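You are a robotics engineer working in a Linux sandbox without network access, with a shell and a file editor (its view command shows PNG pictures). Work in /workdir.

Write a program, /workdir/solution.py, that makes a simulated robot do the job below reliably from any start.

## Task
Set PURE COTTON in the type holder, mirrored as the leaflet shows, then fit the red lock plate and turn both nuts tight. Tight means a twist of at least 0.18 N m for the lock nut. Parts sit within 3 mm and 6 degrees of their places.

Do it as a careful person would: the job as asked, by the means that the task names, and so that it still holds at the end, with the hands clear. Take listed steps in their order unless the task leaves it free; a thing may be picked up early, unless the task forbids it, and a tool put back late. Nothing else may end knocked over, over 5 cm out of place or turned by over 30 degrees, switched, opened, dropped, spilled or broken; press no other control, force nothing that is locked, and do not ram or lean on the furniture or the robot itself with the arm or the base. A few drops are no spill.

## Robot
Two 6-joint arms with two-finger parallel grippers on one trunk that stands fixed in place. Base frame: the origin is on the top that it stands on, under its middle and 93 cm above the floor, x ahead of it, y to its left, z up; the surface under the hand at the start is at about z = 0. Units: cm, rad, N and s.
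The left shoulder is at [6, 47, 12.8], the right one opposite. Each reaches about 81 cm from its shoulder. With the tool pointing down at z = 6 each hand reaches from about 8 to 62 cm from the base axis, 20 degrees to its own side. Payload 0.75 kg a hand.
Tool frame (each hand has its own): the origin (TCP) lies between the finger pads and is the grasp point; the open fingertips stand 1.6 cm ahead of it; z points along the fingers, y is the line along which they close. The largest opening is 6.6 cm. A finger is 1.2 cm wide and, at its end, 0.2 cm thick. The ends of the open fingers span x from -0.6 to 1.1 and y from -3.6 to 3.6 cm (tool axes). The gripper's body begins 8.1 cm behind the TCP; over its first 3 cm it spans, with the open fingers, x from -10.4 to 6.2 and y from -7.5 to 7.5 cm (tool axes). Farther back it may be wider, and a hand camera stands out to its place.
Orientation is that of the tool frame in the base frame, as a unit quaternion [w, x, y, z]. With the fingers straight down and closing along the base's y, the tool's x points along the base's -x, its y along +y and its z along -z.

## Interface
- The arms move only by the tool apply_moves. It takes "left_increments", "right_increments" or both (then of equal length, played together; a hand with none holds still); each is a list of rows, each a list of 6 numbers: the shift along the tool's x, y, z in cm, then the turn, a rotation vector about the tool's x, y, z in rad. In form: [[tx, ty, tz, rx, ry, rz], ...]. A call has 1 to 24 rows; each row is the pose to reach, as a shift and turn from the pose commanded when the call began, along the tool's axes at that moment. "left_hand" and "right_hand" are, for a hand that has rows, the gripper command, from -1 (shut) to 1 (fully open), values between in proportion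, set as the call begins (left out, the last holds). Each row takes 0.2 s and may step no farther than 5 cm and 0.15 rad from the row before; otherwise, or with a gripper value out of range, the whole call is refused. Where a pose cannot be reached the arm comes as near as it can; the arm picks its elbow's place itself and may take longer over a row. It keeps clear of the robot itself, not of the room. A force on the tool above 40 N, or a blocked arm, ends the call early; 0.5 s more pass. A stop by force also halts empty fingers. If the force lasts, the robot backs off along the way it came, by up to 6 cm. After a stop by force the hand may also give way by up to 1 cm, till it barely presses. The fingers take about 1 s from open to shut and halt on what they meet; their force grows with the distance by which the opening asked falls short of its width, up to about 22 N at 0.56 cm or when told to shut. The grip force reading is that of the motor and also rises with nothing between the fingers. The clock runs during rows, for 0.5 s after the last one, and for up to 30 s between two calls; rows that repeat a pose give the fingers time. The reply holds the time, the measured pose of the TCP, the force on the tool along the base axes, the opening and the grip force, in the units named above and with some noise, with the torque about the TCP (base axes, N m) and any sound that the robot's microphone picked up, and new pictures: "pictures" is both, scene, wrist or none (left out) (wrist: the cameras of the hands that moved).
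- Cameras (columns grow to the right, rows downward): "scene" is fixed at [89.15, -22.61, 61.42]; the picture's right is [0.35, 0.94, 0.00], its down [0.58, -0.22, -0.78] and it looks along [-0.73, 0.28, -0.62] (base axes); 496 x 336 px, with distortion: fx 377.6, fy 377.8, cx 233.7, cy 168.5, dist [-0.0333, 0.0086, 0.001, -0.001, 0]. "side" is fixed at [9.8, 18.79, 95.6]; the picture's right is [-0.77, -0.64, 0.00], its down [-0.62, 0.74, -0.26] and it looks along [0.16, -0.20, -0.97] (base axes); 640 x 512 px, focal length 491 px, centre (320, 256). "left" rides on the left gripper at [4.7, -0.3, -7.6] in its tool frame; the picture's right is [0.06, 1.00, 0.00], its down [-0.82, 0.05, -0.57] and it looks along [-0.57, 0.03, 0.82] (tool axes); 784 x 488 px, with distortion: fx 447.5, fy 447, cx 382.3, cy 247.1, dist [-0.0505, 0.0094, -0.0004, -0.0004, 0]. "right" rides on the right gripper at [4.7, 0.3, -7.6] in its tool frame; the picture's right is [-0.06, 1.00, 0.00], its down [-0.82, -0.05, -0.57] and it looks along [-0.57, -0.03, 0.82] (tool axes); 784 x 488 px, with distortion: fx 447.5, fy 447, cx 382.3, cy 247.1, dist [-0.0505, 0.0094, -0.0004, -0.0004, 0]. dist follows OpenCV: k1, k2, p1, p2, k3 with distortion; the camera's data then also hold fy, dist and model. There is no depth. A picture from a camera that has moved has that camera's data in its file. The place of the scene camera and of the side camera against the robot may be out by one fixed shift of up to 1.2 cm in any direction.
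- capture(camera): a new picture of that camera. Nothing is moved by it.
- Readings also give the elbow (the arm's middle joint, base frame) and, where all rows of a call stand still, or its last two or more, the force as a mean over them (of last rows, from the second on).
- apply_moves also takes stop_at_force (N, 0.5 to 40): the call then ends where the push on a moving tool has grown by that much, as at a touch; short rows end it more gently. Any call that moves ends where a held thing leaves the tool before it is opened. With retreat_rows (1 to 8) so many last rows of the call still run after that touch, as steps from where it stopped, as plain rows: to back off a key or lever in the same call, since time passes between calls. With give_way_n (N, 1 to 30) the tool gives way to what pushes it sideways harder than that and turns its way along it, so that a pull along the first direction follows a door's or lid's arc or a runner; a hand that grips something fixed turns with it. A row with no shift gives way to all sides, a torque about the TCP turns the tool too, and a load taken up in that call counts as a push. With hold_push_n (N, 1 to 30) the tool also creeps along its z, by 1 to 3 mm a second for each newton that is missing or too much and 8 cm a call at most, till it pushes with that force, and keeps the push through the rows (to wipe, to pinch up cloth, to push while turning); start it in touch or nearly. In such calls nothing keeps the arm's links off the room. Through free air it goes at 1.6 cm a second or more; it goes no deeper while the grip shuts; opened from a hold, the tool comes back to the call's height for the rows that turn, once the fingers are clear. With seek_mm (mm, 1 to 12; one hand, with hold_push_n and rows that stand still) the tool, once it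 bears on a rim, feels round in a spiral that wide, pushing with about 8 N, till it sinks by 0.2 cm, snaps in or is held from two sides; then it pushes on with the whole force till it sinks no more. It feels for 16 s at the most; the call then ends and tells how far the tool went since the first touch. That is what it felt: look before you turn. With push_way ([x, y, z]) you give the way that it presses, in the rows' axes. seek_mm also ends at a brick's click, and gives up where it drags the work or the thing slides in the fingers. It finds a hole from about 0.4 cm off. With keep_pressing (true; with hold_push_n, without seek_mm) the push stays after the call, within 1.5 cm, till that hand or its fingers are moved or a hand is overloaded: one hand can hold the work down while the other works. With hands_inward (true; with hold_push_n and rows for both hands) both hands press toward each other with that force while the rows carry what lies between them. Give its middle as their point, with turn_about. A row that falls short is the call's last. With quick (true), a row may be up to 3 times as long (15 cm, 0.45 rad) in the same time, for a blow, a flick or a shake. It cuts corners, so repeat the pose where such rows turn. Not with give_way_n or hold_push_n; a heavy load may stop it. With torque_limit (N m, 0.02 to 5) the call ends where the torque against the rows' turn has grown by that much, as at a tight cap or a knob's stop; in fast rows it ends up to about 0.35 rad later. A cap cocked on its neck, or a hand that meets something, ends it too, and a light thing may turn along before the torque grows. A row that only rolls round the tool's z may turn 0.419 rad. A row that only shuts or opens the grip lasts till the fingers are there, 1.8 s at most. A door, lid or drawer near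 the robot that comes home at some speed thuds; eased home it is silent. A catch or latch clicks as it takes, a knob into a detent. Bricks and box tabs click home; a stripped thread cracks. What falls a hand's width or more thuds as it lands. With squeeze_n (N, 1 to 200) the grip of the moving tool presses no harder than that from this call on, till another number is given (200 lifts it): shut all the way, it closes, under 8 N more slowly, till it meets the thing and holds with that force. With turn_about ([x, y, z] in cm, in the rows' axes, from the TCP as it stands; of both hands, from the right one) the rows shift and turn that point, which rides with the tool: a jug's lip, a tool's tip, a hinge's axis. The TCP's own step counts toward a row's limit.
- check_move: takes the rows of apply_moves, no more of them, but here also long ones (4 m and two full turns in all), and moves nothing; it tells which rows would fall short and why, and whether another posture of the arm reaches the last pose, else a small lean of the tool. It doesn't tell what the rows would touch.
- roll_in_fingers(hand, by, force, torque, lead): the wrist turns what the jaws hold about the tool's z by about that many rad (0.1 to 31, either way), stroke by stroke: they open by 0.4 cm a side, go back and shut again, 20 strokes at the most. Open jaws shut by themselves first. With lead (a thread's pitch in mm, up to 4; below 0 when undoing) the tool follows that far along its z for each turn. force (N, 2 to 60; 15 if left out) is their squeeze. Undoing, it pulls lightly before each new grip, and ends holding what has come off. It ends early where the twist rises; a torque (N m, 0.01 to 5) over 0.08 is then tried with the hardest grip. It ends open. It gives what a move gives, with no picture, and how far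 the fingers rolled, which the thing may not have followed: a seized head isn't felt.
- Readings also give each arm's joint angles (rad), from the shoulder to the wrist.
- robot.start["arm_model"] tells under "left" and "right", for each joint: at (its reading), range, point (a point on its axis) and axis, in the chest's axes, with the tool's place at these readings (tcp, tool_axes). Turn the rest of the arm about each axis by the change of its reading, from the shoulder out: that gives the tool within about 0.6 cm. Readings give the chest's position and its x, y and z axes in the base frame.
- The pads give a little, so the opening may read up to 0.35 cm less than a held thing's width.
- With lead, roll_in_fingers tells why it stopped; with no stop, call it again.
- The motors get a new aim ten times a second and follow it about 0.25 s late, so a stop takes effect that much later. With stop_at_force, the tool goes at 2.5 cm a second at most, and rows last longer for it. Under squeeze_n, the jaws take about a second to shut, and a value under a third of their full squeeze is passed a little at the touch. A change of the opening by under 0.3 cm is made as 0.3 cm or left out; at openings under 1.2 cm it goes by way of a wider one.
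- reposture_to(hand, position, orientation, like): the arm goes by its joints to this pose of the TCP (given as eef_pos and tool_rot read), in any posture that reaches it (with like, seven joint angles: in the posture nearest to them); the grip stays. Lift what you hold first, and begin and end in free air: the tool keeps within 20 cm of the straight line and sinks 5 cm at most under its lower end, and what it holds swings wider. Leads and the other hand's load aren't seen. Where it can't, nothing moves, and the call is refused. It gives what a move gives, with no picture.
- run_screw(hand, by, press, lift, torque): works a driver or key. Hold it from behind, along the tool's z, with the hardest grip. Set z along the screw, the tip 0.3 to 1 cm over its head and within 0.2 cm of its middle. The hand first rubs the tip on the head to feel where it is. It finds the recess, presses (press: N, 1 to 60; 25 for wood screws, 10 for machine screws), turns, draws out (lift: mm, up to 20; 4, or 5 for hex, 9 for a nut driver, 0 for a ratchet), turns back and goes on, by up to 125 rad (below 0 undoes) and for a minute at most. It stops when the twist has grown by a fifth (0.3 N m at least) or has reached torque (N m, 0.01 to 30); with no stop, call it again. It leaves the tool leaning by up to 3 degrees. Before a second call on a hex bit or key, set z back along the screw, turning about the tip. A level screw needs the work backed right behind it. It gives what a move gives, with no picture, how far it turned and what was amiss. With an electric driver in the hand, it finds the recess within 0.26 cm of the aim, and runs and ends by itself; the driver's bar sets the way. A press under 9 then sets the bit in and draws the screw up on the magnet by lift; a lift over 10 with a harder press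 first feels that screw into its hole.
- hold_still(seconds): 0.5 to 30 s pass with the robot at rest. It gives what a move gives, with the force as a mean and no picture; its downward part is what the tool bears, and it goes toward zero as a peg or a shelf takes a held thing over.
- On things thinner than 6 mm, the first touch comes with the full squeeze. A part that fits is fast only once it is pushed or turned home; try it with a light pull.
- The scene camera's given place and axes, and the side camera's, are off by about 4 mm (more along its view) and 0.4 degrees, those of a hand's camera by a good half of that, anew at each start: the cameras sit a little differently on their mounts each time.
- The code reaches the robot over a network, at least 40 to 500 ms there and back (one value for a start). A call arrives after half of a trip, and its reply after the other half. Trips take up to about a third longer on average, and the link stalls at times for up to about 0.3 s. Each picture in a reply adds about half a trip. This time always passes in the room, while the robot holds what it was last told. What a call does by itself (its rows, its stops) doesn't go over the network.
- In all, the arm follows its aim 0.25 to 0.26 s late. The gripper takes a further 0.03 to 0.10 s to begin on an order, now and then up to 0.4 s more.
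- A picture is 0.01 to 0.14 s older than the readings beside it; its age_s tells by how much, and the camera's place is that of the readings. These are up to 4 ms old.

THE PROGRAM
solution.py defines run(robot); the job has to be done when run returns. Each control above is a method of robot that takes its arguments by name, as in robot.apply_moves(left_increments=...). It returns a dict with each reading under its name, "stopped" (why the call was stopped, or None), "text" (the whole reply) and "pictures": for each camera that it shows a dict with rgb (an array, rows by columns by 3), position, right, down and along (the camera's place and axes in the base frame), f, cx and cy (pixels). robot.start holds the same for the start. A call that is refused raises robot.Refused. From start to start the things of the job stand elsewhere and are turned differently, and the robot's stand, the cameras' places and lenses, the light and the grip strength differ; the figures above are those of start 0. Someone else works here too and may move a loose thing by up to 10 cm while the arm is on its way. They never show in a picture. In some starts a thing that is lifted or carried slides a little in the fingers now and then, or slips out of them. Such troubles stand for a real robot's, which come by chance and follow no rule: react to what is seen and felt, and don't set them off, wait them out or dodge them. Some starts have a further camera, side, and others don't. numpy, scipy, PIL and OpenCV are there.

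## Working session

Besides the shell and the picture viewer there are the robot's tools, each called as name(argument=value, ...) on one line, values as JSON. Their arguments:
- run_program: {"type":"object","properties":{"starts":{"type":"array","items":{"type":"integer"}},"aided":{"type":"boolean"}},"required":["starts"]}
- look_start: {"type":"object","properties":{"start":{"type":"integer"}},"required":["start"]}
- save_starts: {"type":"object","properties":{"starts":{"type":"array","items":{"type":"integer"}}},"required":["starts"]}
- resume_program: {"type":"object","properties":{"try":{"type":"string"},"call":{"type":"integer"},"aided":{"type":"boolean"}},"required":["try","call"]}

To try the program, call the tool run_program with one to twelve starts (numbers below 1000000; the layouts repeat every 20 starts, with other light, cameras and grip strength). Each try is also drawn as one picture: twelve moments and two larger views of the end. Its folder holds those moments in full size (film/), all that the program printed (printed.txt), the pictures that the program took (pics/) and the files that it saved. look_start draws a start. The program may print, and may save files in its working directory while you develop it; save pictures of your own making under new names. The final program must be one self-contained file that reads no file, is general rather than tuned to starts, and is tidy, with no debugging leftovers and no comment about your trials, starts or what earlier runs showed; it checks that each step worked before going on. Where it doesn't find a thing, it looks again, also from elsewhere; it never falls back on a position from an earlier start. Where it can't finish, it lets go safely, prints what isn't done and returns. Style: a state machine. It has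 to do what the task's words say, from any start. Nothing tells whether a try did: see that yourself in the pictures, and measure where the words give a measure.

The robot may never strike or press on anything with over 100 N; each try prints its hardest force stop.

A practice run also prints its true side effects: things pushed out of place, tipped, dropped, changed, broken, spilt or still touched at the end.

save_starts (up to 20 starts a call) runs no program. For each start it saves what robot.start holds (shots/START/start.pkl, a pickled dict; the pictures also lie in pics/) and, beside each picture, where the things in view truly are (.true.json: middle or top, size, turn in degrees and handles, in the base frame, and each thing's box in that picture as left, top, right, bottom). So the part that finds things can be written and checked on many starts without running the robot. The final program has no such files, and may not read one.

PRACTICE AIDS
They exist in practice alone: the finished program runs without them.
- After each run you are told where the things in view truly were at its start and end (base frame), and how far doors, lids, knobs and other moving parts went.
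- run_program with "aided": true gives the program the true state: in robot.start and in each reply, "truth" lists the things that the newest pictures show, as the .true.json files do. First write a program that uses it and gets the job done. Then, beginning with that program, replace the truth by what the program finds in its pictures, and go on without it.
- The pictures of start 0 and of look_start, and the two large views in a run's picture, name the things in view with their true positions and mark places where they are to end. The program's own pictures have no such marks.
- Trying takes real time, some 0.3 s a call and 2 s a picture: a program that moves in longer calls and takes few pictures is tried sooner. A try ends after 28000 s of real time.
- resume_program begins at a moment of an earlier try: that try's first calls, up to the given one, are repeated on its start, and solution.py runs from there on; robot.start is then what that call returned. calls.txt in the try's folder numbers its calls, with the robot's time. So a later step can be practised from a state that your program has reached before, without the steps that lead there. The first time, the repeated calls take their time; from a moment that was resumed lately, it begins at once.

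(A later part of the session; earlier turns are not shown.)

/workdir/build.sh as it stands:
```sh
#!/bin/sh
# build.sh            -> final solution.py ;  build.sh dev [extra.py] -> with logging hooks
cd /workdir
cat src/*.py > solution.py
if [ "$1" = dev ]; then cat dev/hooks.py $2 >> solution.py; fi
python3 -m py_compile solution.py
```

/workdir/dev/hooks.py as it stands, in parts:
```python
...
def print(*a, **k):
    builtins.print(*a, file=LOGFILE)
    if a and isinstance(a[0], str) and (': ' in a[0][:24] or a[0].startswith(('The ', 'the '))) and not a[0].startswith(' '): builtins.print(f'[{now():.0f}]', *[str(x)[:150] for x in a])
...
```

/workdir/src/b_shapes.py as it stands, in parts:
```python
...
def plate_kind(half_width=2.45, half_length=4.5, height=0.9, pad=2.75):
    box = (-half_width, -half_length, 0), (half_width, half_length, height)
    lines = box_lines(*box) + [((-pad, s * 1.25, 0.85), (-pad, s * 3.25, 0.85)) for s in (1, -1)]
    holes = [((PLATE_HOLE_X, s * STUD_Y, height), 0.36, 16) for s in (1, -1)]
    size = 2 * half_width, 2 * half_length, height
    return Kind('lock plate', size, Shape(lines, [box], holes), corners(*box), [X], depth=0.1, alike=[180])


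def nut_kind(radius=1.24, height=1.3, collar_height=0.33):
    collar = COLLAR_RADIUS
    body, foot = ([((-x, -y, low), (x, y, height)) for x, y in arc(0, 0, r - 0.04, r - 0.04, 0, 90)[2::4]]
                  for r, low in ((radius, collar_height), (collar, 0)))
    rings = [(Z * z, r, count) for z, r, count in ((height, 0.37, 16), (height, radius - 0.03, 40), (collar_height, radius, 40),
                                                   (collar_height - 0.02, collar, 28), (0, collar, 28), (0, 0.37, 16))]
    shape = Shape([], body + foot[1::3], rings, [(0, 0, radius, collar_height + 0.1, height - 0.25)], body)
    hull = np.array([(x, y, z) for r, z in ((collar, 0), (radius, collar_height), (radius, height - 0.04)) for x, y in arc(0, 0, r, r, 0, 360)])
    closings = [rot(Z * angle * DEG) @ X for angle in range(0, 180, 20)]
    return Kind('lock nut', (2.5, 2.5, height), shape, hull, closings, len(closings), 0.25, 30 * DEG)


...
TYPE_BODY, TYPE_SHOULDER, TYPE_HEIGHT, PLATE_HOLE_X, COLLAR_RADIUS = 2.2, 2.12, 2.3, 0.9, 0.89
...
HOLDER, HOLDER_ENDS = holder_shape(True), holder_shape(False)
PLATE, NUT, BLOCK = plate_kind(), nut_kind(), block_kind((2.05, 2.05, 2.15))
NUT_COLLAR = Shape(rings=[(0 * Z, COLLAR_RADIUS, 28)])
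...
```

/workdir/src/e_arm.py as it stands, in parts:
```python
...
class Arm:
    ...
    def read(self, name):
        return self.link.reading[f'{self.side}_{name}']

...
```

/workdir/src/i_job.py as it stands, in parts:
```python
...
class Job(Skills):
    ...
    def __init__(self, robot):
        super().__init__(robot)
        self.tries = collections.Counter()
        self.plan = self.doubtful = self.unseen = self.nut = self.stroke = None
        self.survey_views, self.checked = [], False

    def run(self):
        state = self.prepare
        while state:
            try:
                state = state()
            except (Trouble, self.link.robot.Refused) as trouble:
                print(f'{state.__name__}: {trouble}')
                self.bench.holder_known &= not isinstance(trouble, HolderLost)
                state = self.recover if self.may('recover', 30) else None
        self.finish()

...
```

View /workdir/view/a.png

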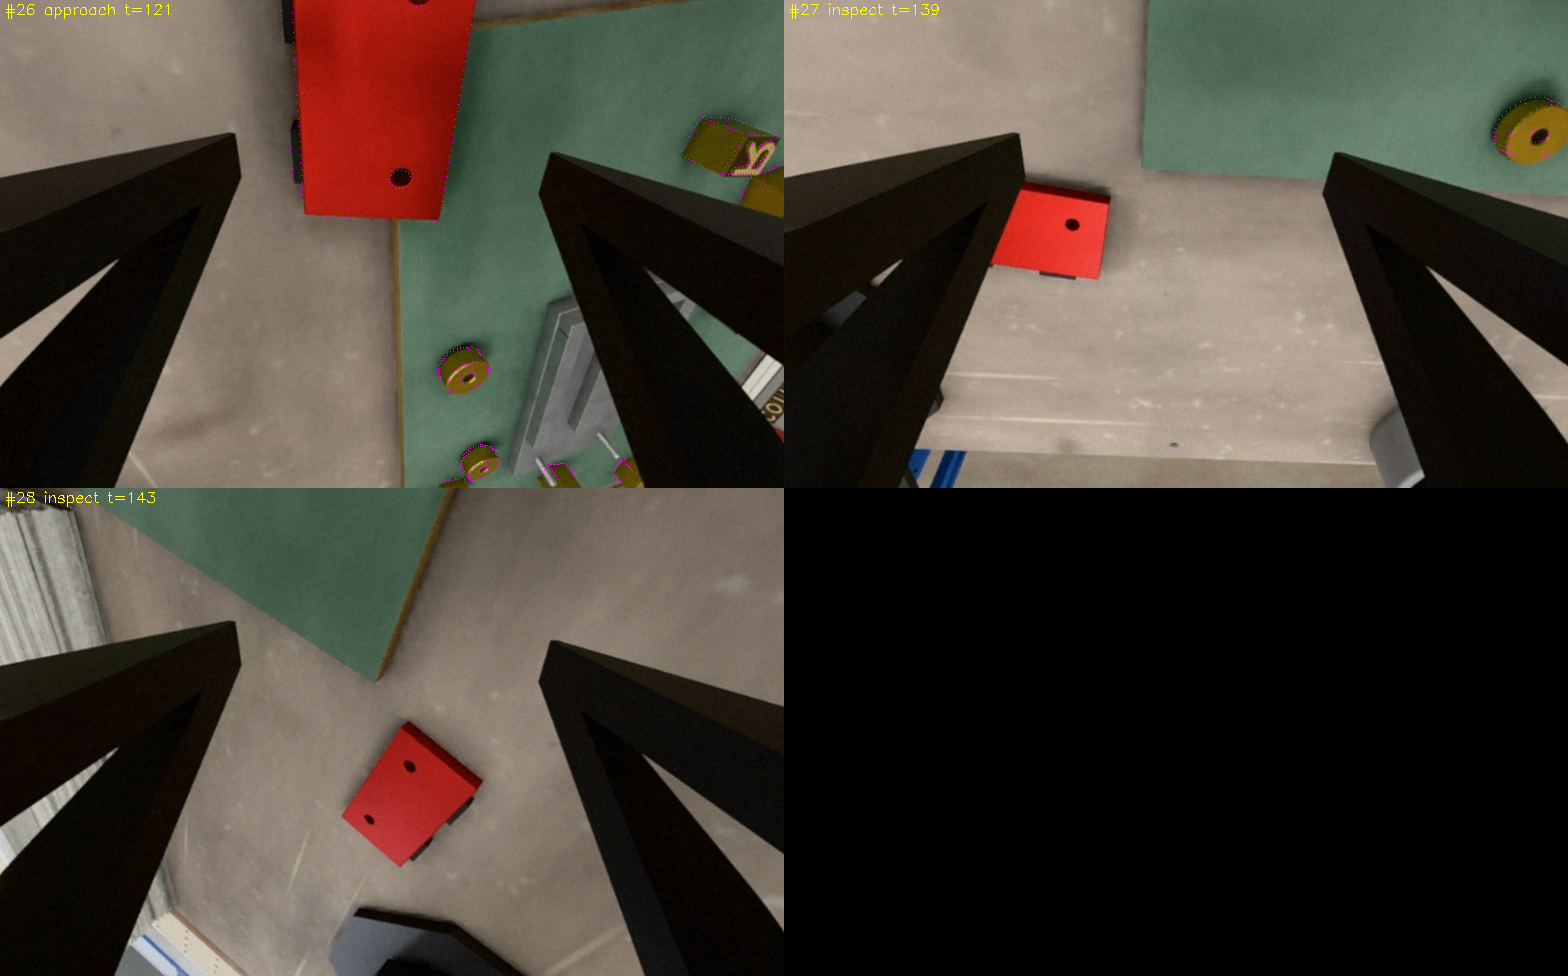

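```bash
cd /workdir; python3 - <<'E'
def sub(f,a,b):
    s=open(f).read(); assert s.count(a)==1,(f,a,s.count(a)); open(f,'w').write(s.replace(a,b))
sub('src/i_job.py','''        self.survey_views, self.checked = [], False
''','''        self.survey_views, self.checked = [], False
        self.hitches = Trouble, robot.Refused, ValueError, cv2.error  # the last two come of a useless picture
''')
sub('src/i_job.py','''            except (Trouble, self.link.robot.Refused) as trouble:
                print(f'{state.__name__}: {trouble}')''','''            except self.hitches as trouble:
                print(f'{state.__name__}: {trouble}')''')
sub('src/i_job.py','''            except (Trouble, self.link.robot.Refused) as trouble:
                print(f'finish: {trouble}')''','''            except self.hitches as trouble:
                print(f'finish: {trouble}')''')
sub('src/b_shapes.py','''def nut_kind(radius=1.24, height=1.3, collar_height=0.33):
    collar = COLLAR_RADIUS
''','''def nut_kind(collar, radius=1.24, height=1.3, collar_height=0.33):
    """A knurled nut that stands on a narrower collar."""
''')
sub('src/b_shapes.py','plate_kind(), nut_kind(), block_kind','plate_kind(), nut_kind(COLLAR_RADIUS), block_kind')
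E
./build.sh dev; rm -rf runs/*/pics; cd dev; cat t46.py; timeout 550 python3 t46.py
```

```text
from d20 import *
def desc(p): return p and f"{p.kind.name}{p.kind.size.round(2) if p.kind.name=='type' else ''}t{tilt_of(p.pose)/DEG:.0f}"
for s in (map(int,sys.argv[1:]) if len(sys.argv)>1 else RUNS):
    V,sv,things,mat,H=data(s)
    cal=Calibration(); cal.put_holder(H,.1); b=Bench(mat,cal)
    for v in sv: b.observe(v)
    groups={}
    for v in V:
        if v.d['state'].startswith('cand'): groups.setdefault(tuple(v.d['state'].split()[1:4]),[]).append(v)
    for c,g in groups.items():
        c=np.array(c,float); t=min(things[1:],key=lambda t:norm(t['at']-c)); vague=min(b.parts,key=lambda p:norm(p.centre-c))
        if len(g)<2: continue
        direct=[any(p.sure and p.kind is kind(t['name']) and norm(p.centre-t['at'])<1 for p in find_parts(v,mat,[])) for v in g]
        if t['tilt']<2 and any(direct): print(s,kind(t['name']).name,'direct',direct); continue
        for pair in ([g[0],g[2]],[g[0],g[2],g[1]],g) if len(g)==4 else [g]:
            t0=time.time(); score,part=identify(pair,PLATE if 'plate' in t['name'] else BLOCK,vague.centre)
            face,clear=(read_block(levelled(part),pair,b.outward(c)) if part and part.kind.name=='type' else (part,True))
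            print(s,kind(t['name']).name,t['tilt'],len(pair),'%.2f'%score,desc(part),'->',desc(face),clear,'out %.1f'%(face.pose[:3,2]@b.outward(c) if face else 0),'d %.1f'%norm(t['at']-c),'%.1fs'%(time.time()-t0))
            if clear and part and score>.72: break
103 T 90 2 0.90 type[1.65 2.16 2.16]t0 -> type[1.65 2.16 2.16]t90 True out 1.0 d 0.1 3.2s
103 lock nut 43 2 0.78 lock nutt44 -> lock nutt44 True out 0.7 d 0.4 3.1s
103 T 90 2 0.93 type[2.16 2.16 1.65]t0 -> type[1.65 2.16 2.16]t90 False out 1.0 d 0.4 3.1s
103 T 90 3 0.94 type[2.16 2.16 1.65]t0 -> Tt90 True out 1.0 d 0.4 4.3s
104 lock plate 19 2 0.93 lock platet19 -> lock platet19 True out 0.3 d 0.4 7.7s
104 R direct [True, True]
104 E 90 2 0.86 type[1.65 2.16 2.16]t0 -> type[1.65 2.16 2.16]t90 True out 1.0 d 0.2 3.2s
106 R direct [False, True]
106 C direct [True, True]
106 P 90 2 0.68 type[2.16 2.16 1.65]t18 -> type[2.16 1.65 2.16]t72 False out 0.9 d 0.3 2.9s
106 P 90 3 0.92 type[2.16 2.16 1.65]t0 -> type[2.16 1.65 2.16]t90 True out 1.0 d 0.3 5.3s
106 O direct [True, True]
106 N 90 2 0.90 type[2.16 1.85 2.16]t0 -> type[2.16 1.85 2.16]t90 False out 0.9 d 0.2 3.4s
106 N 90 3 0.90 type[2.16 1.85 2.16]t0 -> type[2.16 1.85 2.16]t90 True out 0.9 d 0.2 5.4s
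100 diamond 90 2 0.94 type[2.16 2.05 2.16]t0 -> type[2.16 2.05 2.16]t90 False out 1.0 d 0.2 3.6s
100 diamond 90 3 0.95 type[2.16 2.05 2.16]t0 -> diamondt90 True out 1.0 d 0.2 4.9s
100 R 90 2 0.87 type[2.16 1.85 2.16]t0 -> type[2.16 1.85 2.16]t90 False out 1.0 d 0.5 3.3s
100 R 90 3 0.85 type[2.16 1.85 2.16]t0 -> type[2.16 1.85 2.16]t90 False out 1.0 d 0.5 4.3s
100 R 90 4 0.82 type[1.85 2.16 2.16]t0 -> type[1.85 2.16 2.16]t90 False out 1.0 d 0.5 5.1s
100 C direct [True, True]
108 R direct [True, True]
108 C 90 2 0.93 type[2.16 2.16 1.85]t0 -> type[2.16 1.85 2.16]t90 False out 1.0 d 1.3 3.1s
108 C 90 3 0.93 type[2.16 2.16 1.85]t0 -> type[2.16 1.85 2.16]t90 True out 1.0 d 1.3 4.6s
108 U 90 2 0.92 type[1.85 2.16 2.16]t0 -> type[1.85 2.16 2.16]t90 False out 1.0 d 0.9 3.0s
108 U 90 3 0.92 type[1.85 2.16 2.16]t0 -> Ut90 True out 1.0 d 0.9 4.3s
108 N direct [True, True]
108 diamond 90 2 0.96 type[2.05 2.16 2.16]t0 -> type[2.05 2.16 2.16]t90 False out 0.9 d 0.3 3.1s
108 diamond 90 3 0.96 type[2.05 2.16 2.16]t0 -> diamondt90 True out 0.9 d 0.3 5.1s
108 O 90 2 0.94 type[2.16 2.05 2.16]t0 -> type[2.16 2.05 2.16]t90 True out 0.9 d 0.4 3.5s
109 C direct [True, True]
109 R 90 2 0.84 type[2.16 2.16 1.65]t0 -> type[1.65 2.16 2.16]t90 False out 1.0 d 0.2 3.4s
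109 R 90 3 0.79 type[2.16 2.16 1.65]t0 -> type[1.65 2.16 2.16]t90 False out 1.0 d 0.2 4.7s
109 R 90 4 0.84 type[2.16 2.16 1.65]t0 -> type[1.65 2.16 2.16]t90 True out 1.0 d 0.2 6.2s
109 E direct [False, True]
109 N direct [True, True]
109 P 90 2 0.92 type[2.16 1.65 2.16]t0 -> type[2.16 1.65 2.16]t90 True out 1.0 d 0.1 3.8s
109 U direct [True, True]
111 lock nut direct [True, True]
111 N 90 2 0.93 type[2.16 2.16 1.85]t0 -> type[1.85 2.16 2.16]t90 False out 1.0 d 0.3 3.4s
111 N 90 3 0.92 type[2.16 2.16 1.85]t0 -> Nt90 True out 1.0 d 0.3 4.7s
111 U 90 2 0.75 type[2.16 1.85 2.16]t0 -> type[2.16 1.85 2.16]t90 True out 0.9 d 0.3 3.3s
114 R 90 2 0.86 type[2.16 2.16 1.85]t0 -> type[1.85 2.16 2.16]t90 False out 0.9 d 0.3 4.0s
114 R 90 3 0.90 type[2.16 2.16 1.85]t0 -> type[1.85 2.16 2.16]t90 True out 0.9 d 0.3 5.4s
114 diamond 90 2 0.95 type[2.16 2.16 2.05]t0 -> type[2.16 2.05 2.16]t90 False out 0.9 d 0.4 4.0s
114 diamond 90 3 0.95 type[2.16 2.16 2.05]t0 -> diamondt90 True out 0.9 d 0.4 5.2s
114 N 90 2 0.88 type[2.16 2.16 1.85]t0 -> type[1.85 2.16 2.16]t90 False out 1.0 d 0.2 3.5s
114 N 90 3 0.90 type[2.16 2.16 2.05]t0 -> Nt90 True out 1.0 d 0.2 4.8s
117 P 90 2 0.59 type[2.05 2.16 2.16]t23 -> type[2.16 2.16 2.05]t74 False out 0.9 d 0.3 3.5s
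117 P 90 3 0.91 type[2.16 2.16 1.85]t0 -> Pt90 True out 1.0 d 0.3 4.9s
117 N direct [True, True]
117 T 90 2 0.91 type[2.16 2.16 1.65]t0 -> type[2.16 1.65 2.16]t90 False out 1.0 d 0.2 3.0s
117 T 90 3 0.91 type[2.16 2.16 1.65]t0 -> type[2.16 1.65 2.16]t90 True out 1.0 d 0.2 4.1s
117 U 90 2 0.85 type[1.85 2.16 2.16]t0 -> type[1.85 2.16 2.16]t90 False out 1.0 d 0.5 2.9s
117 U 90 3 0.82 type[1.85 2.16 2.16]t0 -> Ut90 True out 1.0 d 0.5 4.2s
107 R 90 2 0.85 type[2.16 2.16 1.65]t0 -> type[1.65 2.16 2.16]t90 False out 0.9 d 0.9 3.1s
107 R 90 3 0.84 type[2.16 2.16 1.85]t0 -> type[1.85 2.16 2.16]t90 True out 0.9 d 0.9 4.9s
107 P direct [True, True]
107 diamond direct [True, True]
107 E 90 2 0.86 type[2.16 2.16 1.85]t0 -> type[2.16 1.85 2.16]t90 False out 1.0 d 0.4 3.1s
107 E 90 3 0.88 type[2.16 2.16 1.65]t0 -> type[2.16 1.65 2.16]t90 True out 1.0 d 0.4 4.4s
118 R 90 2 0.92 type[2.16 2.16 1.65]t0 -> type[1.65 2.16 2.16]t90 False out 1.0 d 0.3 3.2s
118 R 90 3 0.93 type[2.16 2.16 1.65]t0 -> type[1.65 2.16 2.16]t90 True out 1.0 d 0.3 4.7s
118 T direct [True, True]
118 N direct [False, True]
118 P 90 2 0.89 type[2.16 2.16 1.65]t0 -> type[1.65 2.16 2.16]t90 False out 0.9 d 0.7 3.3s
118 P 90 3 0.89 type[2.16 2.16 1.65]t0 -> type[1.65 2.16 2.16]t90 True out 0.9 d 0.7 4.8s
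118 diamond direct [True, True]
101 R 90 2 0.84 type[2.16 2.16 1.65]t0 -> type[1.65 2.16 2.16]t90 False out 0.9 d 0.3 3.1s
101 R 90 3 0.84 type[2.16 2.16 1.65]t0 -> type[1.65 2.16 2.16]t90 True out 0.9 d 0.3 4.9s
101 O direct [True, True]
```

run_program(starts=[160,161,162,163,164,165,166,167,168,179], aided=true)

```text
start 160: the program ran to its end; ended at 1245 s after 662 calls; force stops 0; side effects: none; picture: runs/031_start160/film.png
truly, at the start (base frame, cm): type holder middle [26.1, -6.6, 2.7], turned 83.0 degrees; diamond type middle [20.3, 20.9, 1.1], turned 166.0 degrees; letter e type middle [36.6, -12.0, 2.3], turned -56.0 degrees; letter r type middle [51.8, 9.3, 1.1], turned 84.0 degrees; letter u type middle [35.3, -7.8, 2.3], turned 149.0 degrees; letter p type middle [43.5, 14.7, 2.3], turned -13.0 degrees; diamond type middle [34.8, 2.5, 2.3], turned 118.0 degrees; letter n type middle [34.4, 7.8, 2.3], turned -156.0 degrees; letter o type middle [21.1, 13.5, 2.3], turned 174.0 degrees; letter t type middle [46.6, -23.5, 2.3], turned 113.0 degrees; letter t type middle [27.5, 14.6, 2.3], turned 131.0 degrees; letter o type middle [38.7, -25.2, 2.3], turned 28.0 degrees; letter c type middle [17.5, -0.8, 2.3], turned 150.0 degrees; lock plate middle [46.0, 1.1, 1.6], turned 17.0 degrees; lock nut middle [45.2, -8.9, 1.8], turned -105.0 degrees; lock nut middle [32.2, -23.1, 1.8], turned 40.0 degrees
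truly, at the end (base frame, cm): type holder middle [26.1, -6.6, 2.7], turned 83.0 degrees; diamond type middle [24.1, -4.0, 3.3], turned 83.0 degrees; letter e type middle [23.2, -11.3, 3.3], turned 83.0 degrees; letter r type middle [23.5, -9.6, 3.3], turned 83.0 degrees; letter u type middle [23.7, -7.7, 3.3], turned 83.0 degrees; letter p type middle [23.9, -5.9, 3.3], turned 83.0 degrees; diamond type middle [23.1, -13.1, 3.3], turned 83.0 degrees; letter n type middle [27.5, -13.7, 3.3], turned -97.0 degrees; letter o type middle [27.8, -11.8, 3.3], turned -97.0 degrees; letter t type middle [28.2, -8.2, 3.3], turned 83.0 degrees; letter t type middle [28.0, -9.9, 3.3], turned 83.0 degrees; letter o type middle [28.4, -6.4, 3.3], turned 83.0 degrees; letter c type middle [28.6, -4.5, 3.3], turned 83.0 degrees; lock plate middle [26.8, -0.5, 2.5], turned 83.0 degrees; lock nut middle [29.7, 0.2, 3.6], turned -132.0 degrees; lock nut middle [24.2, 0.9, 3.6], turned 105.0 degrees
[965] pick: the lock nut slipped out of the right hand
[1245] The type is set, the plate is fitted and both nuts are tight.

start 161: the program ran to its end; ended at 1080 s after 574 calls; force stops 0; side effects: none; picture: runs/031_start161/film.png
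truly, at the start (base frame, cm): type holder middle [34.0, 0.6, 2.7], turned -90.0 degrees; diamond type middle [46.0, 18.9, 2.3], turned -52.0 degrees; letter e type middle [43.3, -9.3, 2.3], turned -107.0 degrees; letter r type middle [18.5, 4.8, 0.9], turned -109.0 degrees; letter u type middle [49.9, -18.8, 2.3], turned -112.0 degrees; letter p type middle [23.4, 1.7, 2.3], turned 53.0 degrees; diamond type middle [44.0, 13.6, 2.3], turned 39.0 degrees; letter n type middle [51.5, 9.1, 2.3], turned 13.0 degrees; letter o type middle [49.5, -8.1, 2.3], turned -76.0 degrees; letter t type middle [53.6, -2.9, 2.3], turned 85.0 degrees; letter t type middle [35.7, 14.5, 2.3], turned 171.0 degrees; letter o type middle [23.4, -16.4, 2.3], turned 175.0 degrees; letter c type middle [23.3, 13.4, 2.3], turned -160.0 degrees; lock plate middle [44.5, 1.7, 1.6], turned 90.0 degrees; lock nut middle [34.3, -20.7, 1.8], turned 2.0 degrees; lock nut middle [23.8, -6.4, 1.8], turned -126.0 degrees
truly, at the end (base frame, cm): type holder middle [33.9, 0.7, 2.7], turned -91.0 degrees; diamond type middle [36.1, -1.7, 3.3], turned 89.0 degrees; letter e type middle [36.3, 5.6, 3.3], turned -91.0 degrees; letter r type middle [36.2, 3.9, 3.3], turned -91.0 degrees; letter u type middle [36.1, 2.1, 3.3], turned -91.0 degrees; letter p type middle [36.1, 0.2, 3.3], turned -91.0 degrees; diamond type middle [36.3, 7.5, 3.3], turned 89.0 degrees; letter n type middle [31.8, 7.7, 3.3], turned 89.0 degrees; letter o type middle [31.7, 5.7, 3.3], turned -91.0 degrees; letter t type middle [31.7, 2.1, 3.3], turned -91.0 degrees; letter t type middle [31.7, 3.8, 3.3], turned -91.0 degrees; letter o type middle [31.6, 0.3, 3.3], turned 89.0 degrees; letter c type middle [31.6, -1.7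, 3.3], turned -92.0 degrees; lock plate middle [33.8, -5.5, 2.5], turned -91.0 degrees; lock nut middle [31.0, -6.5, 3.6], turned -19.0 degrees; lock nut middle [36.6, -6.6, 3.6], turned 179.0 degrees
[1080] The type is set, the plate is fitted and both nuts are tight.

start 162: the program ran to its end; ended at 952 s after 521 calls; force stops 0; side effects: none; picture: runs/031_start162/film.png
truly, at the start (base frame, cm): type holder middle [21.8, 0.4, 2.7], turned 98.0 degrees; diamond type middle [38.2, -7.9, 2.3], turned -51.0 degrees; letter e type middle [31.1, -14.8, 2.3], turned 51.0 degrees; letter r type middle [41.2, -2.2, 2.3], turned 49.0 degrees; letter u type middle [24.7, -13.8, 2.3], turned -61.0 degrees; letter p type middle [49.2, -3.9, 2.3], turned 126.0 degrees; diamond type middle [48.5, -17.4, 2.3], turned -128.0 degrees; letter n type middle [45.5, 0.2, 2.3], turned 80.0 degrees; letter o type middle [46.9, 15.2, 2.3], turned 38.0 degrees; letter t type middle [52.1, -9.2, 2.3], turned 162.0 degrees; letter t type middle [34.1, -7.8, 2.3], turned -54.0 degrees; letter o type middle [22.0, -18.1, 2.3], turned 58.0 degrees; letter c type middle [30.7, 18.2, 2.3], turned -70.0 degrees; lock plate middle [36.1, 6.5, 1.6], turned -94.0 degrees; lock nut middle [39.8, 19.2, 1.8], turned 119.0 degrees; lock nut middle [49.4, 21.2, 1.8], turned 128.0 degrees
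truly, at the end (base frame, cm): type holder middle [21.9, -0.2, 2.7], turned 97.0 degrees; diamond type middle [20.6, -7.3, 3.3], turned -83.0 degrees; letter e type middle [20.4, -5.5, 3.3], turned 97.0 degrees; letter r type middle [20.1, -3.8, 3.3], turned 97.0 degrees; letter u type middle [19.9, -1.9, 3.3], turned 97.0 degrees; letter p type middle [19.6, -0.1, 3.3], turned 97.0 degrees; diamond type middle [19.4, 1.7, 3.3], turned -83.0 degrees; letter n type middle [25.1, -6.8, 3.3], turned 98.0 degrees; letter o type middle [24.8, -4.8, 3.3], turned -82.0 degrees; letter t type middle [24.3, -1.3, 3.3], turned 98.0 degrees; letter t type middle [24.5, -3.0, 3.3], turned 98.0 degrees; letter o type middle [24.1, 0.5, 3.3], turned 98.0 degrees; letter c type middle [23.9, 2.5, 3.3], turned 98.0 degrees; lock plate middle [21.1, 5.8, 2.5], turned 98.0 degrees; lock nut middle [23.8, 7.3, 3.6], turned 60.0 degrees; lock nut middle [18.2, 6.6, 3.6], turned 88.0 degrees
[482] set_part: the place of the P is out of reach
[952] The type is set, the plate is fitted and both nuts are tight.

start 163: the program ran to its end; ended at 2646 s after 1104 calls; force stops 0; side effects: none; picture: runs/031_start163/film.png
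truly, at the start (base frame, cm): type holder middle [32.8, 5.9, 2.7], turned -176.0 degrees; diamond type middle [42.1, -8.1, 2.3], turned -175.0 degrees; letter e type middle [37.8, -2.1, 2.3], turned 109.0 degrees; letter r type middle [46.7, 1.0, 2.3], turned -140.0 degrees; letter u type middle [50.7, -15.7, 2.3], turned 120.0 degrees; letter p type middle [35.5, -13.7, 2.3], turned -105.0 degrees; diamond type middle [43.9, -18.7, 2.3], turned -26.0 degrees; letter n type middle [28.8, -22.3, 2.3], turned -68.0 degrees; letter o type middle [22.9, 17.5, 2.3], turned 115.0 degrees; letter t type middle [18.5, -20.8, 0.8], turned -177.0 degrees; letter t type middle [18.4, 24.3, 1.1], turned -111.0 degrees; letter o type middle [51.3, 4.1, 2.3], turned -103.0 degrees; letter c type middle [30.8, -10.8, 2.3], turned 162.0 degrees; lock plate middle [50.4, 11.6, 1.6], turned -99.0 degrees; lock nut middle [48.0, -9.7, 1.8], turned 46.0 degrees; lock nut middle [20.1, 6.6, 1.1], turned -137.0 degrees
truly, at the end (base frame, cm): type holder middle [33.0, 5.9, 2.7], turned -176.0 degrees; diamond type middle [30.9, 3.5, 3.3], turned -176.0 degrees; letter e type middle [38.1, 4.0, 3.3], turned -176.0 degrees; letter r type middle [36.4, 3.9, 3.3], turned -176.0 degrees; letter u type middle [34.6, 3.7, 3.3], turned -176.0 degrees; letter p type middle [32.8, 3.6, 3.3], turned -176.0 degrees; diamond type middle [40.0, 4.1, 3.3], turned 4.0 degrees; letter n type middle [39.7, 8.6, 3.3], turned 4.0 degrees; letter o type middle [37.8, 8.5, 3.3], turned -176.0 degrees; letter t type middle [35.9, 8.3, 3.3], turned -176.0 degrees; letter t type middle [34.2, 8.2, 3.3], turned -176.0 degrees; letter o type middle [32.4, 8.1, 3.3], turned -176.0 degrees; letter c type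 middle [30.4, 7.9, 3.3], turned -176.0 degrees; lock plate middle [26.9, 5.5, 2.5], turned -176.0 degrees; lock nut middle [26.0, 2.6, 3.6], turned 175.0 degrees; lock nut middle [25.5, 8.6, 4.4], turned -38.0 degrees
[202] set_part: the E has not gone in
[232] set_part: the E has not gone in
[1293] run_nut_down: the nut is not on its stud
[1314] the lock nut does not sit in its place
[2645] Not done: the lock nut is not in its place.

start 164: the program ran to its end; ended at 1300 s after 624 calls; force stops 0; side effects: none; picture: runs/031_start164/film.png
truly, at the start (base frame, cm): type holder middle [34.0, 0.6, 2.7], turned -90.0 degrees; diamond type middle [42.1, 13.5, 2.3], turned 96.0 degrees; letter e type middle [23.6, -25.5, 1.1], turned 0.0 degrees; letter r type middle [36.3, 17.5, 2.3], turned -102.0 degrees; letter u type middle [22.0, -14.4, 2.3], turned -19.0 degrees; letter p type middle [49.9, -16.6, 2.3], turned -38.0 degrees; diamond type middle [45.2, -13.2, 2.3], turned -139.0 degrees; letter n type middle [44.5, -18.7, 2.3], turned -13.0 degrees; letter o type middle [45.6, 21.5, 2.3], turned 110.0 degrees; letter t type middle [43.7, 4.4, 2.3], turned 45.0 degrees; letter t type middle [50.7, 15.8, 2.3], turned 161.0 degrees; letter o type middle [24.4, -8.2, 2.3], turned 164.0 degrees; letter c type middle [34.5, -12.8, 2.3], turned -118.0 degrees; lock plate middle [20.2, 22.2, 1.3], turned -6.0 degrees; lock nut middle [26.3, -4.2, 1.8], turned -96.0 degrees; lock nut middle [24.2, 7.0, 1.8], turned -100.0 degrees
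truly, at the end (base frame, cm): type holder middle [33.9, 0.9, 2.7], turned -90.0 degrees; diamond type middle [36.2, 7.7, 3.3], turned 90.0 degrees; letter e type middle [36.3, 5.9, 3.3], turned -90.0 degrees; letter r type middle [36.2, 4.2, 3.3], turned -90.0 degrees; letter u type middle [36.2, 2.3, 3.3], turned -90.0 degrees; letter p type middle [36.2, 0.5, 3.3], turned -90.0 degrees; diamond type middle [36.2, -1.4, 3.3], turned -90.0 degrees; letter n type middle [31.8, 7.9, 3.3], turned -90.0 degrees; letter o type middle [31.7, 0.5, 3.3], turned -90.0 degrees; letter t type middle [31.7, 4.0, 3.3], turned -90.0 degrees; letter t type middle [31.7, 2.3, 3.3], turned -90.0 degrees; letter o type middle [31.7, 5.9, 3.3], turned 90.0 degrees; letter c type middle [31.7, -1.5, 3.3], turned -89.0 degrees; lock plate middle [33.9, -5.3, 2.5], turned -90.0 degrees; lock nut middle [31.1, -6.3, 3.6], turned -106.0 degrees; lock nut middle [36.7, -6.3, 3.6], turned -171.0 degrees
[1300] The type is set, the plate is fitted and both nuts are tight.

start 165: the program ran to its end; ended at 1173 s after 591 calls; force stops 0; side effects: none; picture: runs/031_start165/film.png
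truly, at the start (base frame, cm): type holder middle [29.0, -4.4, 2.7], turned -90.0 degrees; diamond type middle [42.3, 17.7, 2.3], turned -155.0 degrees; letter e type middle [48.5, -11.3, 2.3], turned 129.0 degrees; letter r type middle [31.7, 9.6, 2.3], turned -21.0 degrees; letter u type middle [25.8, -21.8, 2.3], turned -22.0 degrees; letter p type middle [47.7, 10.0, 2.3], turned 25.0 degrees; diamond type middle [38.3, -13.4, 2.3], turned 162.0 degrees; letter n type middle [16.5, -24.9, 2.3], turned -161.0 degrees; letter o type middle [13.9, 5.6, 1.0], turned 149.0 degrees; letter t type middle [18.1, -15.6, 2.3], turned -175.0 degrees; letter t type middle [18.4, 0.0, 2.3], turned -38.0 degrees; letter o type middle [22.8, 13.7, 2.3], turned -78.0 degrees; letter c type middle [41.1, 11.4, 2.3], turned 107.0 degrees; lock plate middle [40.1, 1.4, 1.6], turned -95.0 degrees; lock nut middle [32.4, 14.1, 1.8], turned 43.0 degrees; lock nut middle [47.3, -2.7, 1.8], turned 178.0 degrees
truly, at the end (base frame, cm): type holder middle [28.9, -3.7, 2.7], turned -92.0 degrees; diamond type middle [31.1, -6.1, 3.3], turned -92.0 degrees; letter e type middle [31.4, 1.2, 3.3], turned -92.0 degrees; letter r type middle [31.3, -0.5, 3.3], turned -92.0 degrees; letter u type middle [31.2, -2.3, 3.3], turned -92.0 degrees; letter p type middle [31.2, -4.2, 3.3], turned -92.0 degrees; diamond type middle [31.5, 3.1, 3.3], turned 88.0 degrees; letter n type middle [27.0, 3.3, 3.3], turned -92.0 degrees; letter o type middle [26.7, -4.1, 3.3], turned 88.0 degrees; letter t type middle [26.7, -2.2, 3.3], turned -92.0 degrees; letter t type middle [26.8, -0.5, 3.3], turned -92.0 degrees; letter o type middle [26.9, 1.4, 3.3], turned -92.0 degrees; letter c type middle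 [26.6, -6.1, 3.3], turned -92.0 degrees; lock plate middle [28.7, -9.8, 2.5], turned -92.0 degrees; lock nut middle [31.5, -11.0, 3.6], turned 31.0 degrees; lock nut middle [25.9, -10.8, 3.6], turned 124.0 degrees
[1173] The type is set, the plate is fitted and both nuts are tight.

start 166: the program ran to its end; ended at 1419 s after 671 calls; force stops 0; side effects: none; picture: runs/031_start166/film.png
truly, at the start (base frame, cm): type holder middle [39.1, -6.1, 2.7], turned -96.0 degrees; diamond type middle [23.8, -0.7, 2.3], turned 30.0 degrees; letter e type middle [52.3, -16.7, 2.3], turned -24.0 degrees; letter r type middle [29.0, 19.2, 2.3], turned 39.0 degrees; letter u type middle [23.1, -21.8, 2.3], turned -14.0 degrees; letter p type middle [55.9, -5.8, 0.9], turned 72.0 degrees; diamond type middle [47.7, -11.4, 2.3], turned 97.0 degrees; letter n type middle [18.3, -17.0, 1.1], turned -70.0 degrees; letter o type middle [42.3, 9.9, 2.3], turned -62.0 degrees; letter t type middle [30.6, -10.9, 2.3], turned -31.0 degrees; letter t type middle [33.4, 14.3, 2.3], turned 66.0 degrees; letter o type middle [49.1, -6.2, 2.3], turned 123.0 degrees; letter c type middle [26.1, 5.8, 2.3], turned 113.0 degrees; lock plate middle [50.9, 10.3, 1.6], turned 177.0 degrees; lock nut middle [43.9, 20.6, 1.8], turned 98.0 degrees; lock nut middle [48.6, 19.3, 1.8], turned -154.0 degrees
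truly, at the end (base frame, cm): type holder middle [39.0, -5.5, 2.7], turned -98.0 degrees; diamond type middle [42.2, 1.0, 3.3], turned 82.0 degrees; letter e type middle [42.0, -0.9, 3.3], turned -98.0 degrees; letter r type middle [41.7, -2.6, 3.3], turned -98.0 degrees; letter u type middle [41.5, -4.4, 3.3], turned -98.0 degrees; letter p type middle [41.2, -6.2, 3.3], turned -98.0 degrees; diamond type middle [41.0, -8.1, 3.3], turned 82.0 degrees; letter n type middle [37.8, 1.7, 3.3], turned 82.0 degrees; letter o type middle [36.7, -5.6, 3.3], turned -98.0 degrees; letter t type middle [37.2, -2.1, 3.3], turned -98.0 degrees; letter t type middle [37.0, -3.8, 3.3], turned -98.0 degrees; letter o type middle [37.5, -0.3, 3.3], turned 82.0 degrees; letter c type middle [36.5, -7.6, 3.3], turned -98.0 degrees; lock plate middle [38.2, -11.6, 2.5], turned -98.0 degrees; lock nut middle [35.3, -12.2, 3.6], turned -27.0 degrees; lock nut middle [40.8, -13.0, 3.6], turned 80.0 degrees
[1418] The type is set, the plate is fitted and both nuts are tight.

start 167: the program ran to its end; ended at 1196 s after 601 calls; force stops 0; side effects: none; picture: runs/031_start167/film.png
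truly, at the start (base frame, cm): type holder middle [29.0, -4.4, 2.7], turned -90.0 degrees; diamond type middle [18.1, 0.7, 2.3], turned 166.0 degrees; letter e type middle [30.3, -30.0, 0.8], turned -83.0 degrees; letter r type middle [13.6, 17.1, 0.9], turned 83.0 degrees; letter u type middle [41.0, -19.4, 2.3], turned 55.0 degrees; letter p type middle [19.9, 16.3, 2.3], turned 117.0 degrees; diamond type middle [35.0, -16.7, 2.3], turned 113.0 degrees; letter n type middle [20.6, -15.7, 2.3], turned -108.0 degrees; letter o type middle [40.2, -13.9, 2.3], turned 57.0 degrees; letter t type middle [39.9, -27.3, 2.3], turned 23.0 degrees; letter t type middle [47.9, 12.3, 2.3], turned 34.0 degrees; letter o type middle [18.8, 11.2, 2.3], turned 68.0 degrees; letter c type middle [39.3, 15.1, 2.3], turned -36.0 degrees; lock plate middle [27.8, 12.2, 1.6], turned -175.0 degrees; lock nut middle [37.6, -7.8, 1.8], turned -172.0 degrees; lock nut middle [47.2, -3.4, 1.8], turned -30.0 degrees
truly, at the end (base frame, cm): type holder middle [28.9, -4.1, 2.7], turned -91.0 degrees; diamond type middle [31.3, 2.8, 3.3], turned -91.0 degrees; letter e type middle [31.3, 0.9, 3.3], turned -91.0 degrees; letter r type middle [31.2, -0.8, 3.3], turned -91.0 degrees; letter u type middle [31.2, -2.7, 3.3], turned -91.0 degrees; letter p type middle [31.1, -4.5, 3.3], turned -91.0 degrees; diamond type middle [31.2, -6.5, 3.3], turned 89.0 degrees; letter n type middle [26.8, 2.9, 3.3], turned -91.0 degrees; letter o type middle [26.7, -4.6, 3.3], turned 90.0 degrees; letter t type middle [26.7, -2.7, 3.3], turned -90.0 degrees; letter t type middle [26.7, -1.1, 3.3], turned -90.0 degrees; letter o type middle [26.8, 0.9, 3.3], turned 89.0 degrees; letter c type middle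 [26.6, -6.6, 3.3], turned -90.0 degrees; lock plate middle [28.8, -10.2, 2.5], turned -92.0 degrees; lock nut middle [31.6, -11.3, 3.6], turned -180.0 degrees; lock nut middle [26.0, -11.2, 3.6], turned 46.0 degrees
[1014] set_part: the lock nut does not go in
[1196] The type is set, the plate is fitted and both nuts are tight.

start 168: the program ran to its end; ended at 1968 s after 847 calls; force stops 0; side effects: none; picture: runs/031_start168/film.png
truly, at the start (base frame, cm): type holder middle [29.0, -4.4, 2.7], turned -90.0 degrees; diamond type middle [36.9, -14.7, 2.3], turned -7.0 degrees; letter e type middle [48.2, -12.2, 2.3], turned 42.0 degrees; letter r type middle [18.3, -1.3, 2.3], turned -72.0 degrees; letter u type middle [13.2, -11.8, 1.1], turned 77.0 degrees; letter p type middle [47.1, -6.4, 2.3], turned 63.0 degrees; diamond type middle [13.3, -23.6, 1.1], turned -119.0 degrees; letter n type middle [21.9, -21.6, 2.3], turned 129.0 degrees; letter o type middle [24.7, 11.2, 2.3], turned 47.0 degrees; letter t type middle [43.1, -20.3, 2.3], turned 56.0 degrees; letter t type middle [40.5, 17.1, 2.3], turned -101.0 degrees; letter o type middle [28.8, -30.1, 1.1], turned 148.0 degrees; letter c type middle [13.4, -4.8, 0.9], turned -177.0 degrees; lock plate middle [43.0, 2.1, 1.6], turned -54.0 degrees; lock nut middle [20.3, -11.8, 1.8], turned 159.0 degrees; lock nut middle [30.7, -23.3, 1.8], turned 95.0 degrees
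truly, at the end (base frame, cm): type holder middle [28.8, -4.4, 2.7], turned -92.0 degrees; diamond type middle [31.3, 2.3, 3.3], turned 88.0 degrees; letter e type middle [31.3, 0.5, 3.3], turned -92.0 degrees; letter r type middle [31.2, -1.2, 3.3], turned -92.0 degrees; letter u type middle [31.1, -3.1, 3.3], turned -92.0 degrees; letter p type middle [31.0, -4.9, 3.3], turned -92.0 degrees; diamond type middle [31.0, -6.8, 3.3], turned -92.0 degrees; letter n type middle [26.8, 2.6, 3.3], turned 88.0 degrees; letter o type middle [26.8, 0.6, 3.3], turned 88.0 degrees; letter t type middle [26.7, -1.2, 3.3], turned -92.0 degrees; letter t type middle [26.6, -2.9, 3.3], turned -92.0 degrees; letter o type middle [26.6, -4.8, 3.3], turned -92.0 degrees; letter c type middle [26.5, -6.8, 3.3], turned -93.0 degrees; lock plate middle [28.7, -10.6, 2.5], turned -92.0 degrees; lock nut middle [25.8, -11.5, 3.6], turned 146.0 degrees; lock nut middle [31.4, -11.7, 3.6], turned 111.0 degrees
[1968] The type is set, the plate is fitted and both nuts are tight.

start 179: the program ran to its end; ended at 1315 s after 632 calls; force stops 0; side effects: none; picture: runs/031_start179/film.png
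truly, at the start (base frame, cm): type holder middle [29.0, -4.4, 2.7], turned -90.0 degrees; diamond type middle [47.8, 3.0, 2.3], turned 31.0 degrees; letter e type middle [42.2, -21.5, 2.3], turned -95.0 degrees; letter r type middle [24.2, -19.8, 2.3], turned 17.0 degrees; letter u type middle [19.6, -9.3, 2.3], turned -67.0 degrees; letter p type middle [20.3, 8.2, 2.3], turned 3.0 degrees; diamond type middle [47.8, -19.3, 2.3], turned -26.0 degrees; letter n type middle [45.3, -2.0, 2.3], turned -44.0 degrees; letter o type middle [13.3, 3.8, 1.1], turned 109.0 degrees; letter t type middle [36.3, -22.7, 2.3], turned 89.0 degrees; letter t type middle [16.5, 15.3, 2.3], turned 76.0 degrees; letter o type middle [19.5, -15.6, 2.3], turned 123.0 degrees; letter c type middle [19.5, 3.3, 2.3], turned 51.0 degrees; lock plate middle [43.0, 14.9, 1.6], turned -98.0 degrees; lock nut middle [44.5, -6.0, 1.8], turned -179.0 degrees; lock nut middle [41.1, -0.7, 1.8], turned -166.0 degrees
truly, at the end (base frame, cm): type holder middle [28.9, -4.4, 2.7], turned -91.0 degrees; diamond type middle [31.1, -6.8, 3.3], turned 89.0 degrees; letter e type middle [31.2, 0.5, 3.3], turned -91.0 degrees; letter r type middle [31.2, -1.2, 3.3], turned -91.0 degrees; letter u type middle [31.2, -3.1, 3.3], turned -91.0 degrees; letter p type middle [31.1, -4.9, 3.3], turned -91.0 degrees; diamond type middle [31.3, 2.3, 3.3], turned 89.0 degrees; letter n type middle [26.8, 2.5, 3.3], turned -91.0 degrees; letter o type middle [26.6, -4.9, 3.3], turned 89.0 degrees; letter t type middle [26.6, -3.0, 3.3], turned -91.0 degrees; letter t type middle [26.7, -1.3, 3.3], turned -91.0 degrees; letter o type middle [26.7, 0.6, 3.3], turned 89.0 degrees; letter c type middle [26.6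, -6.8, 3.3], turned -91.0 degrees; lock plate middle [28.8, -10.6, 2.5], turned -91.0 degrees; lock nut middle [25.9, -11.6, 3.6], turned 100.0 degrees; lock nut middle [31.5, -11.7, 3.6], turned 62.0 degrees
[1315] The type is set, the plate is fitted and both nuts are tight.
```

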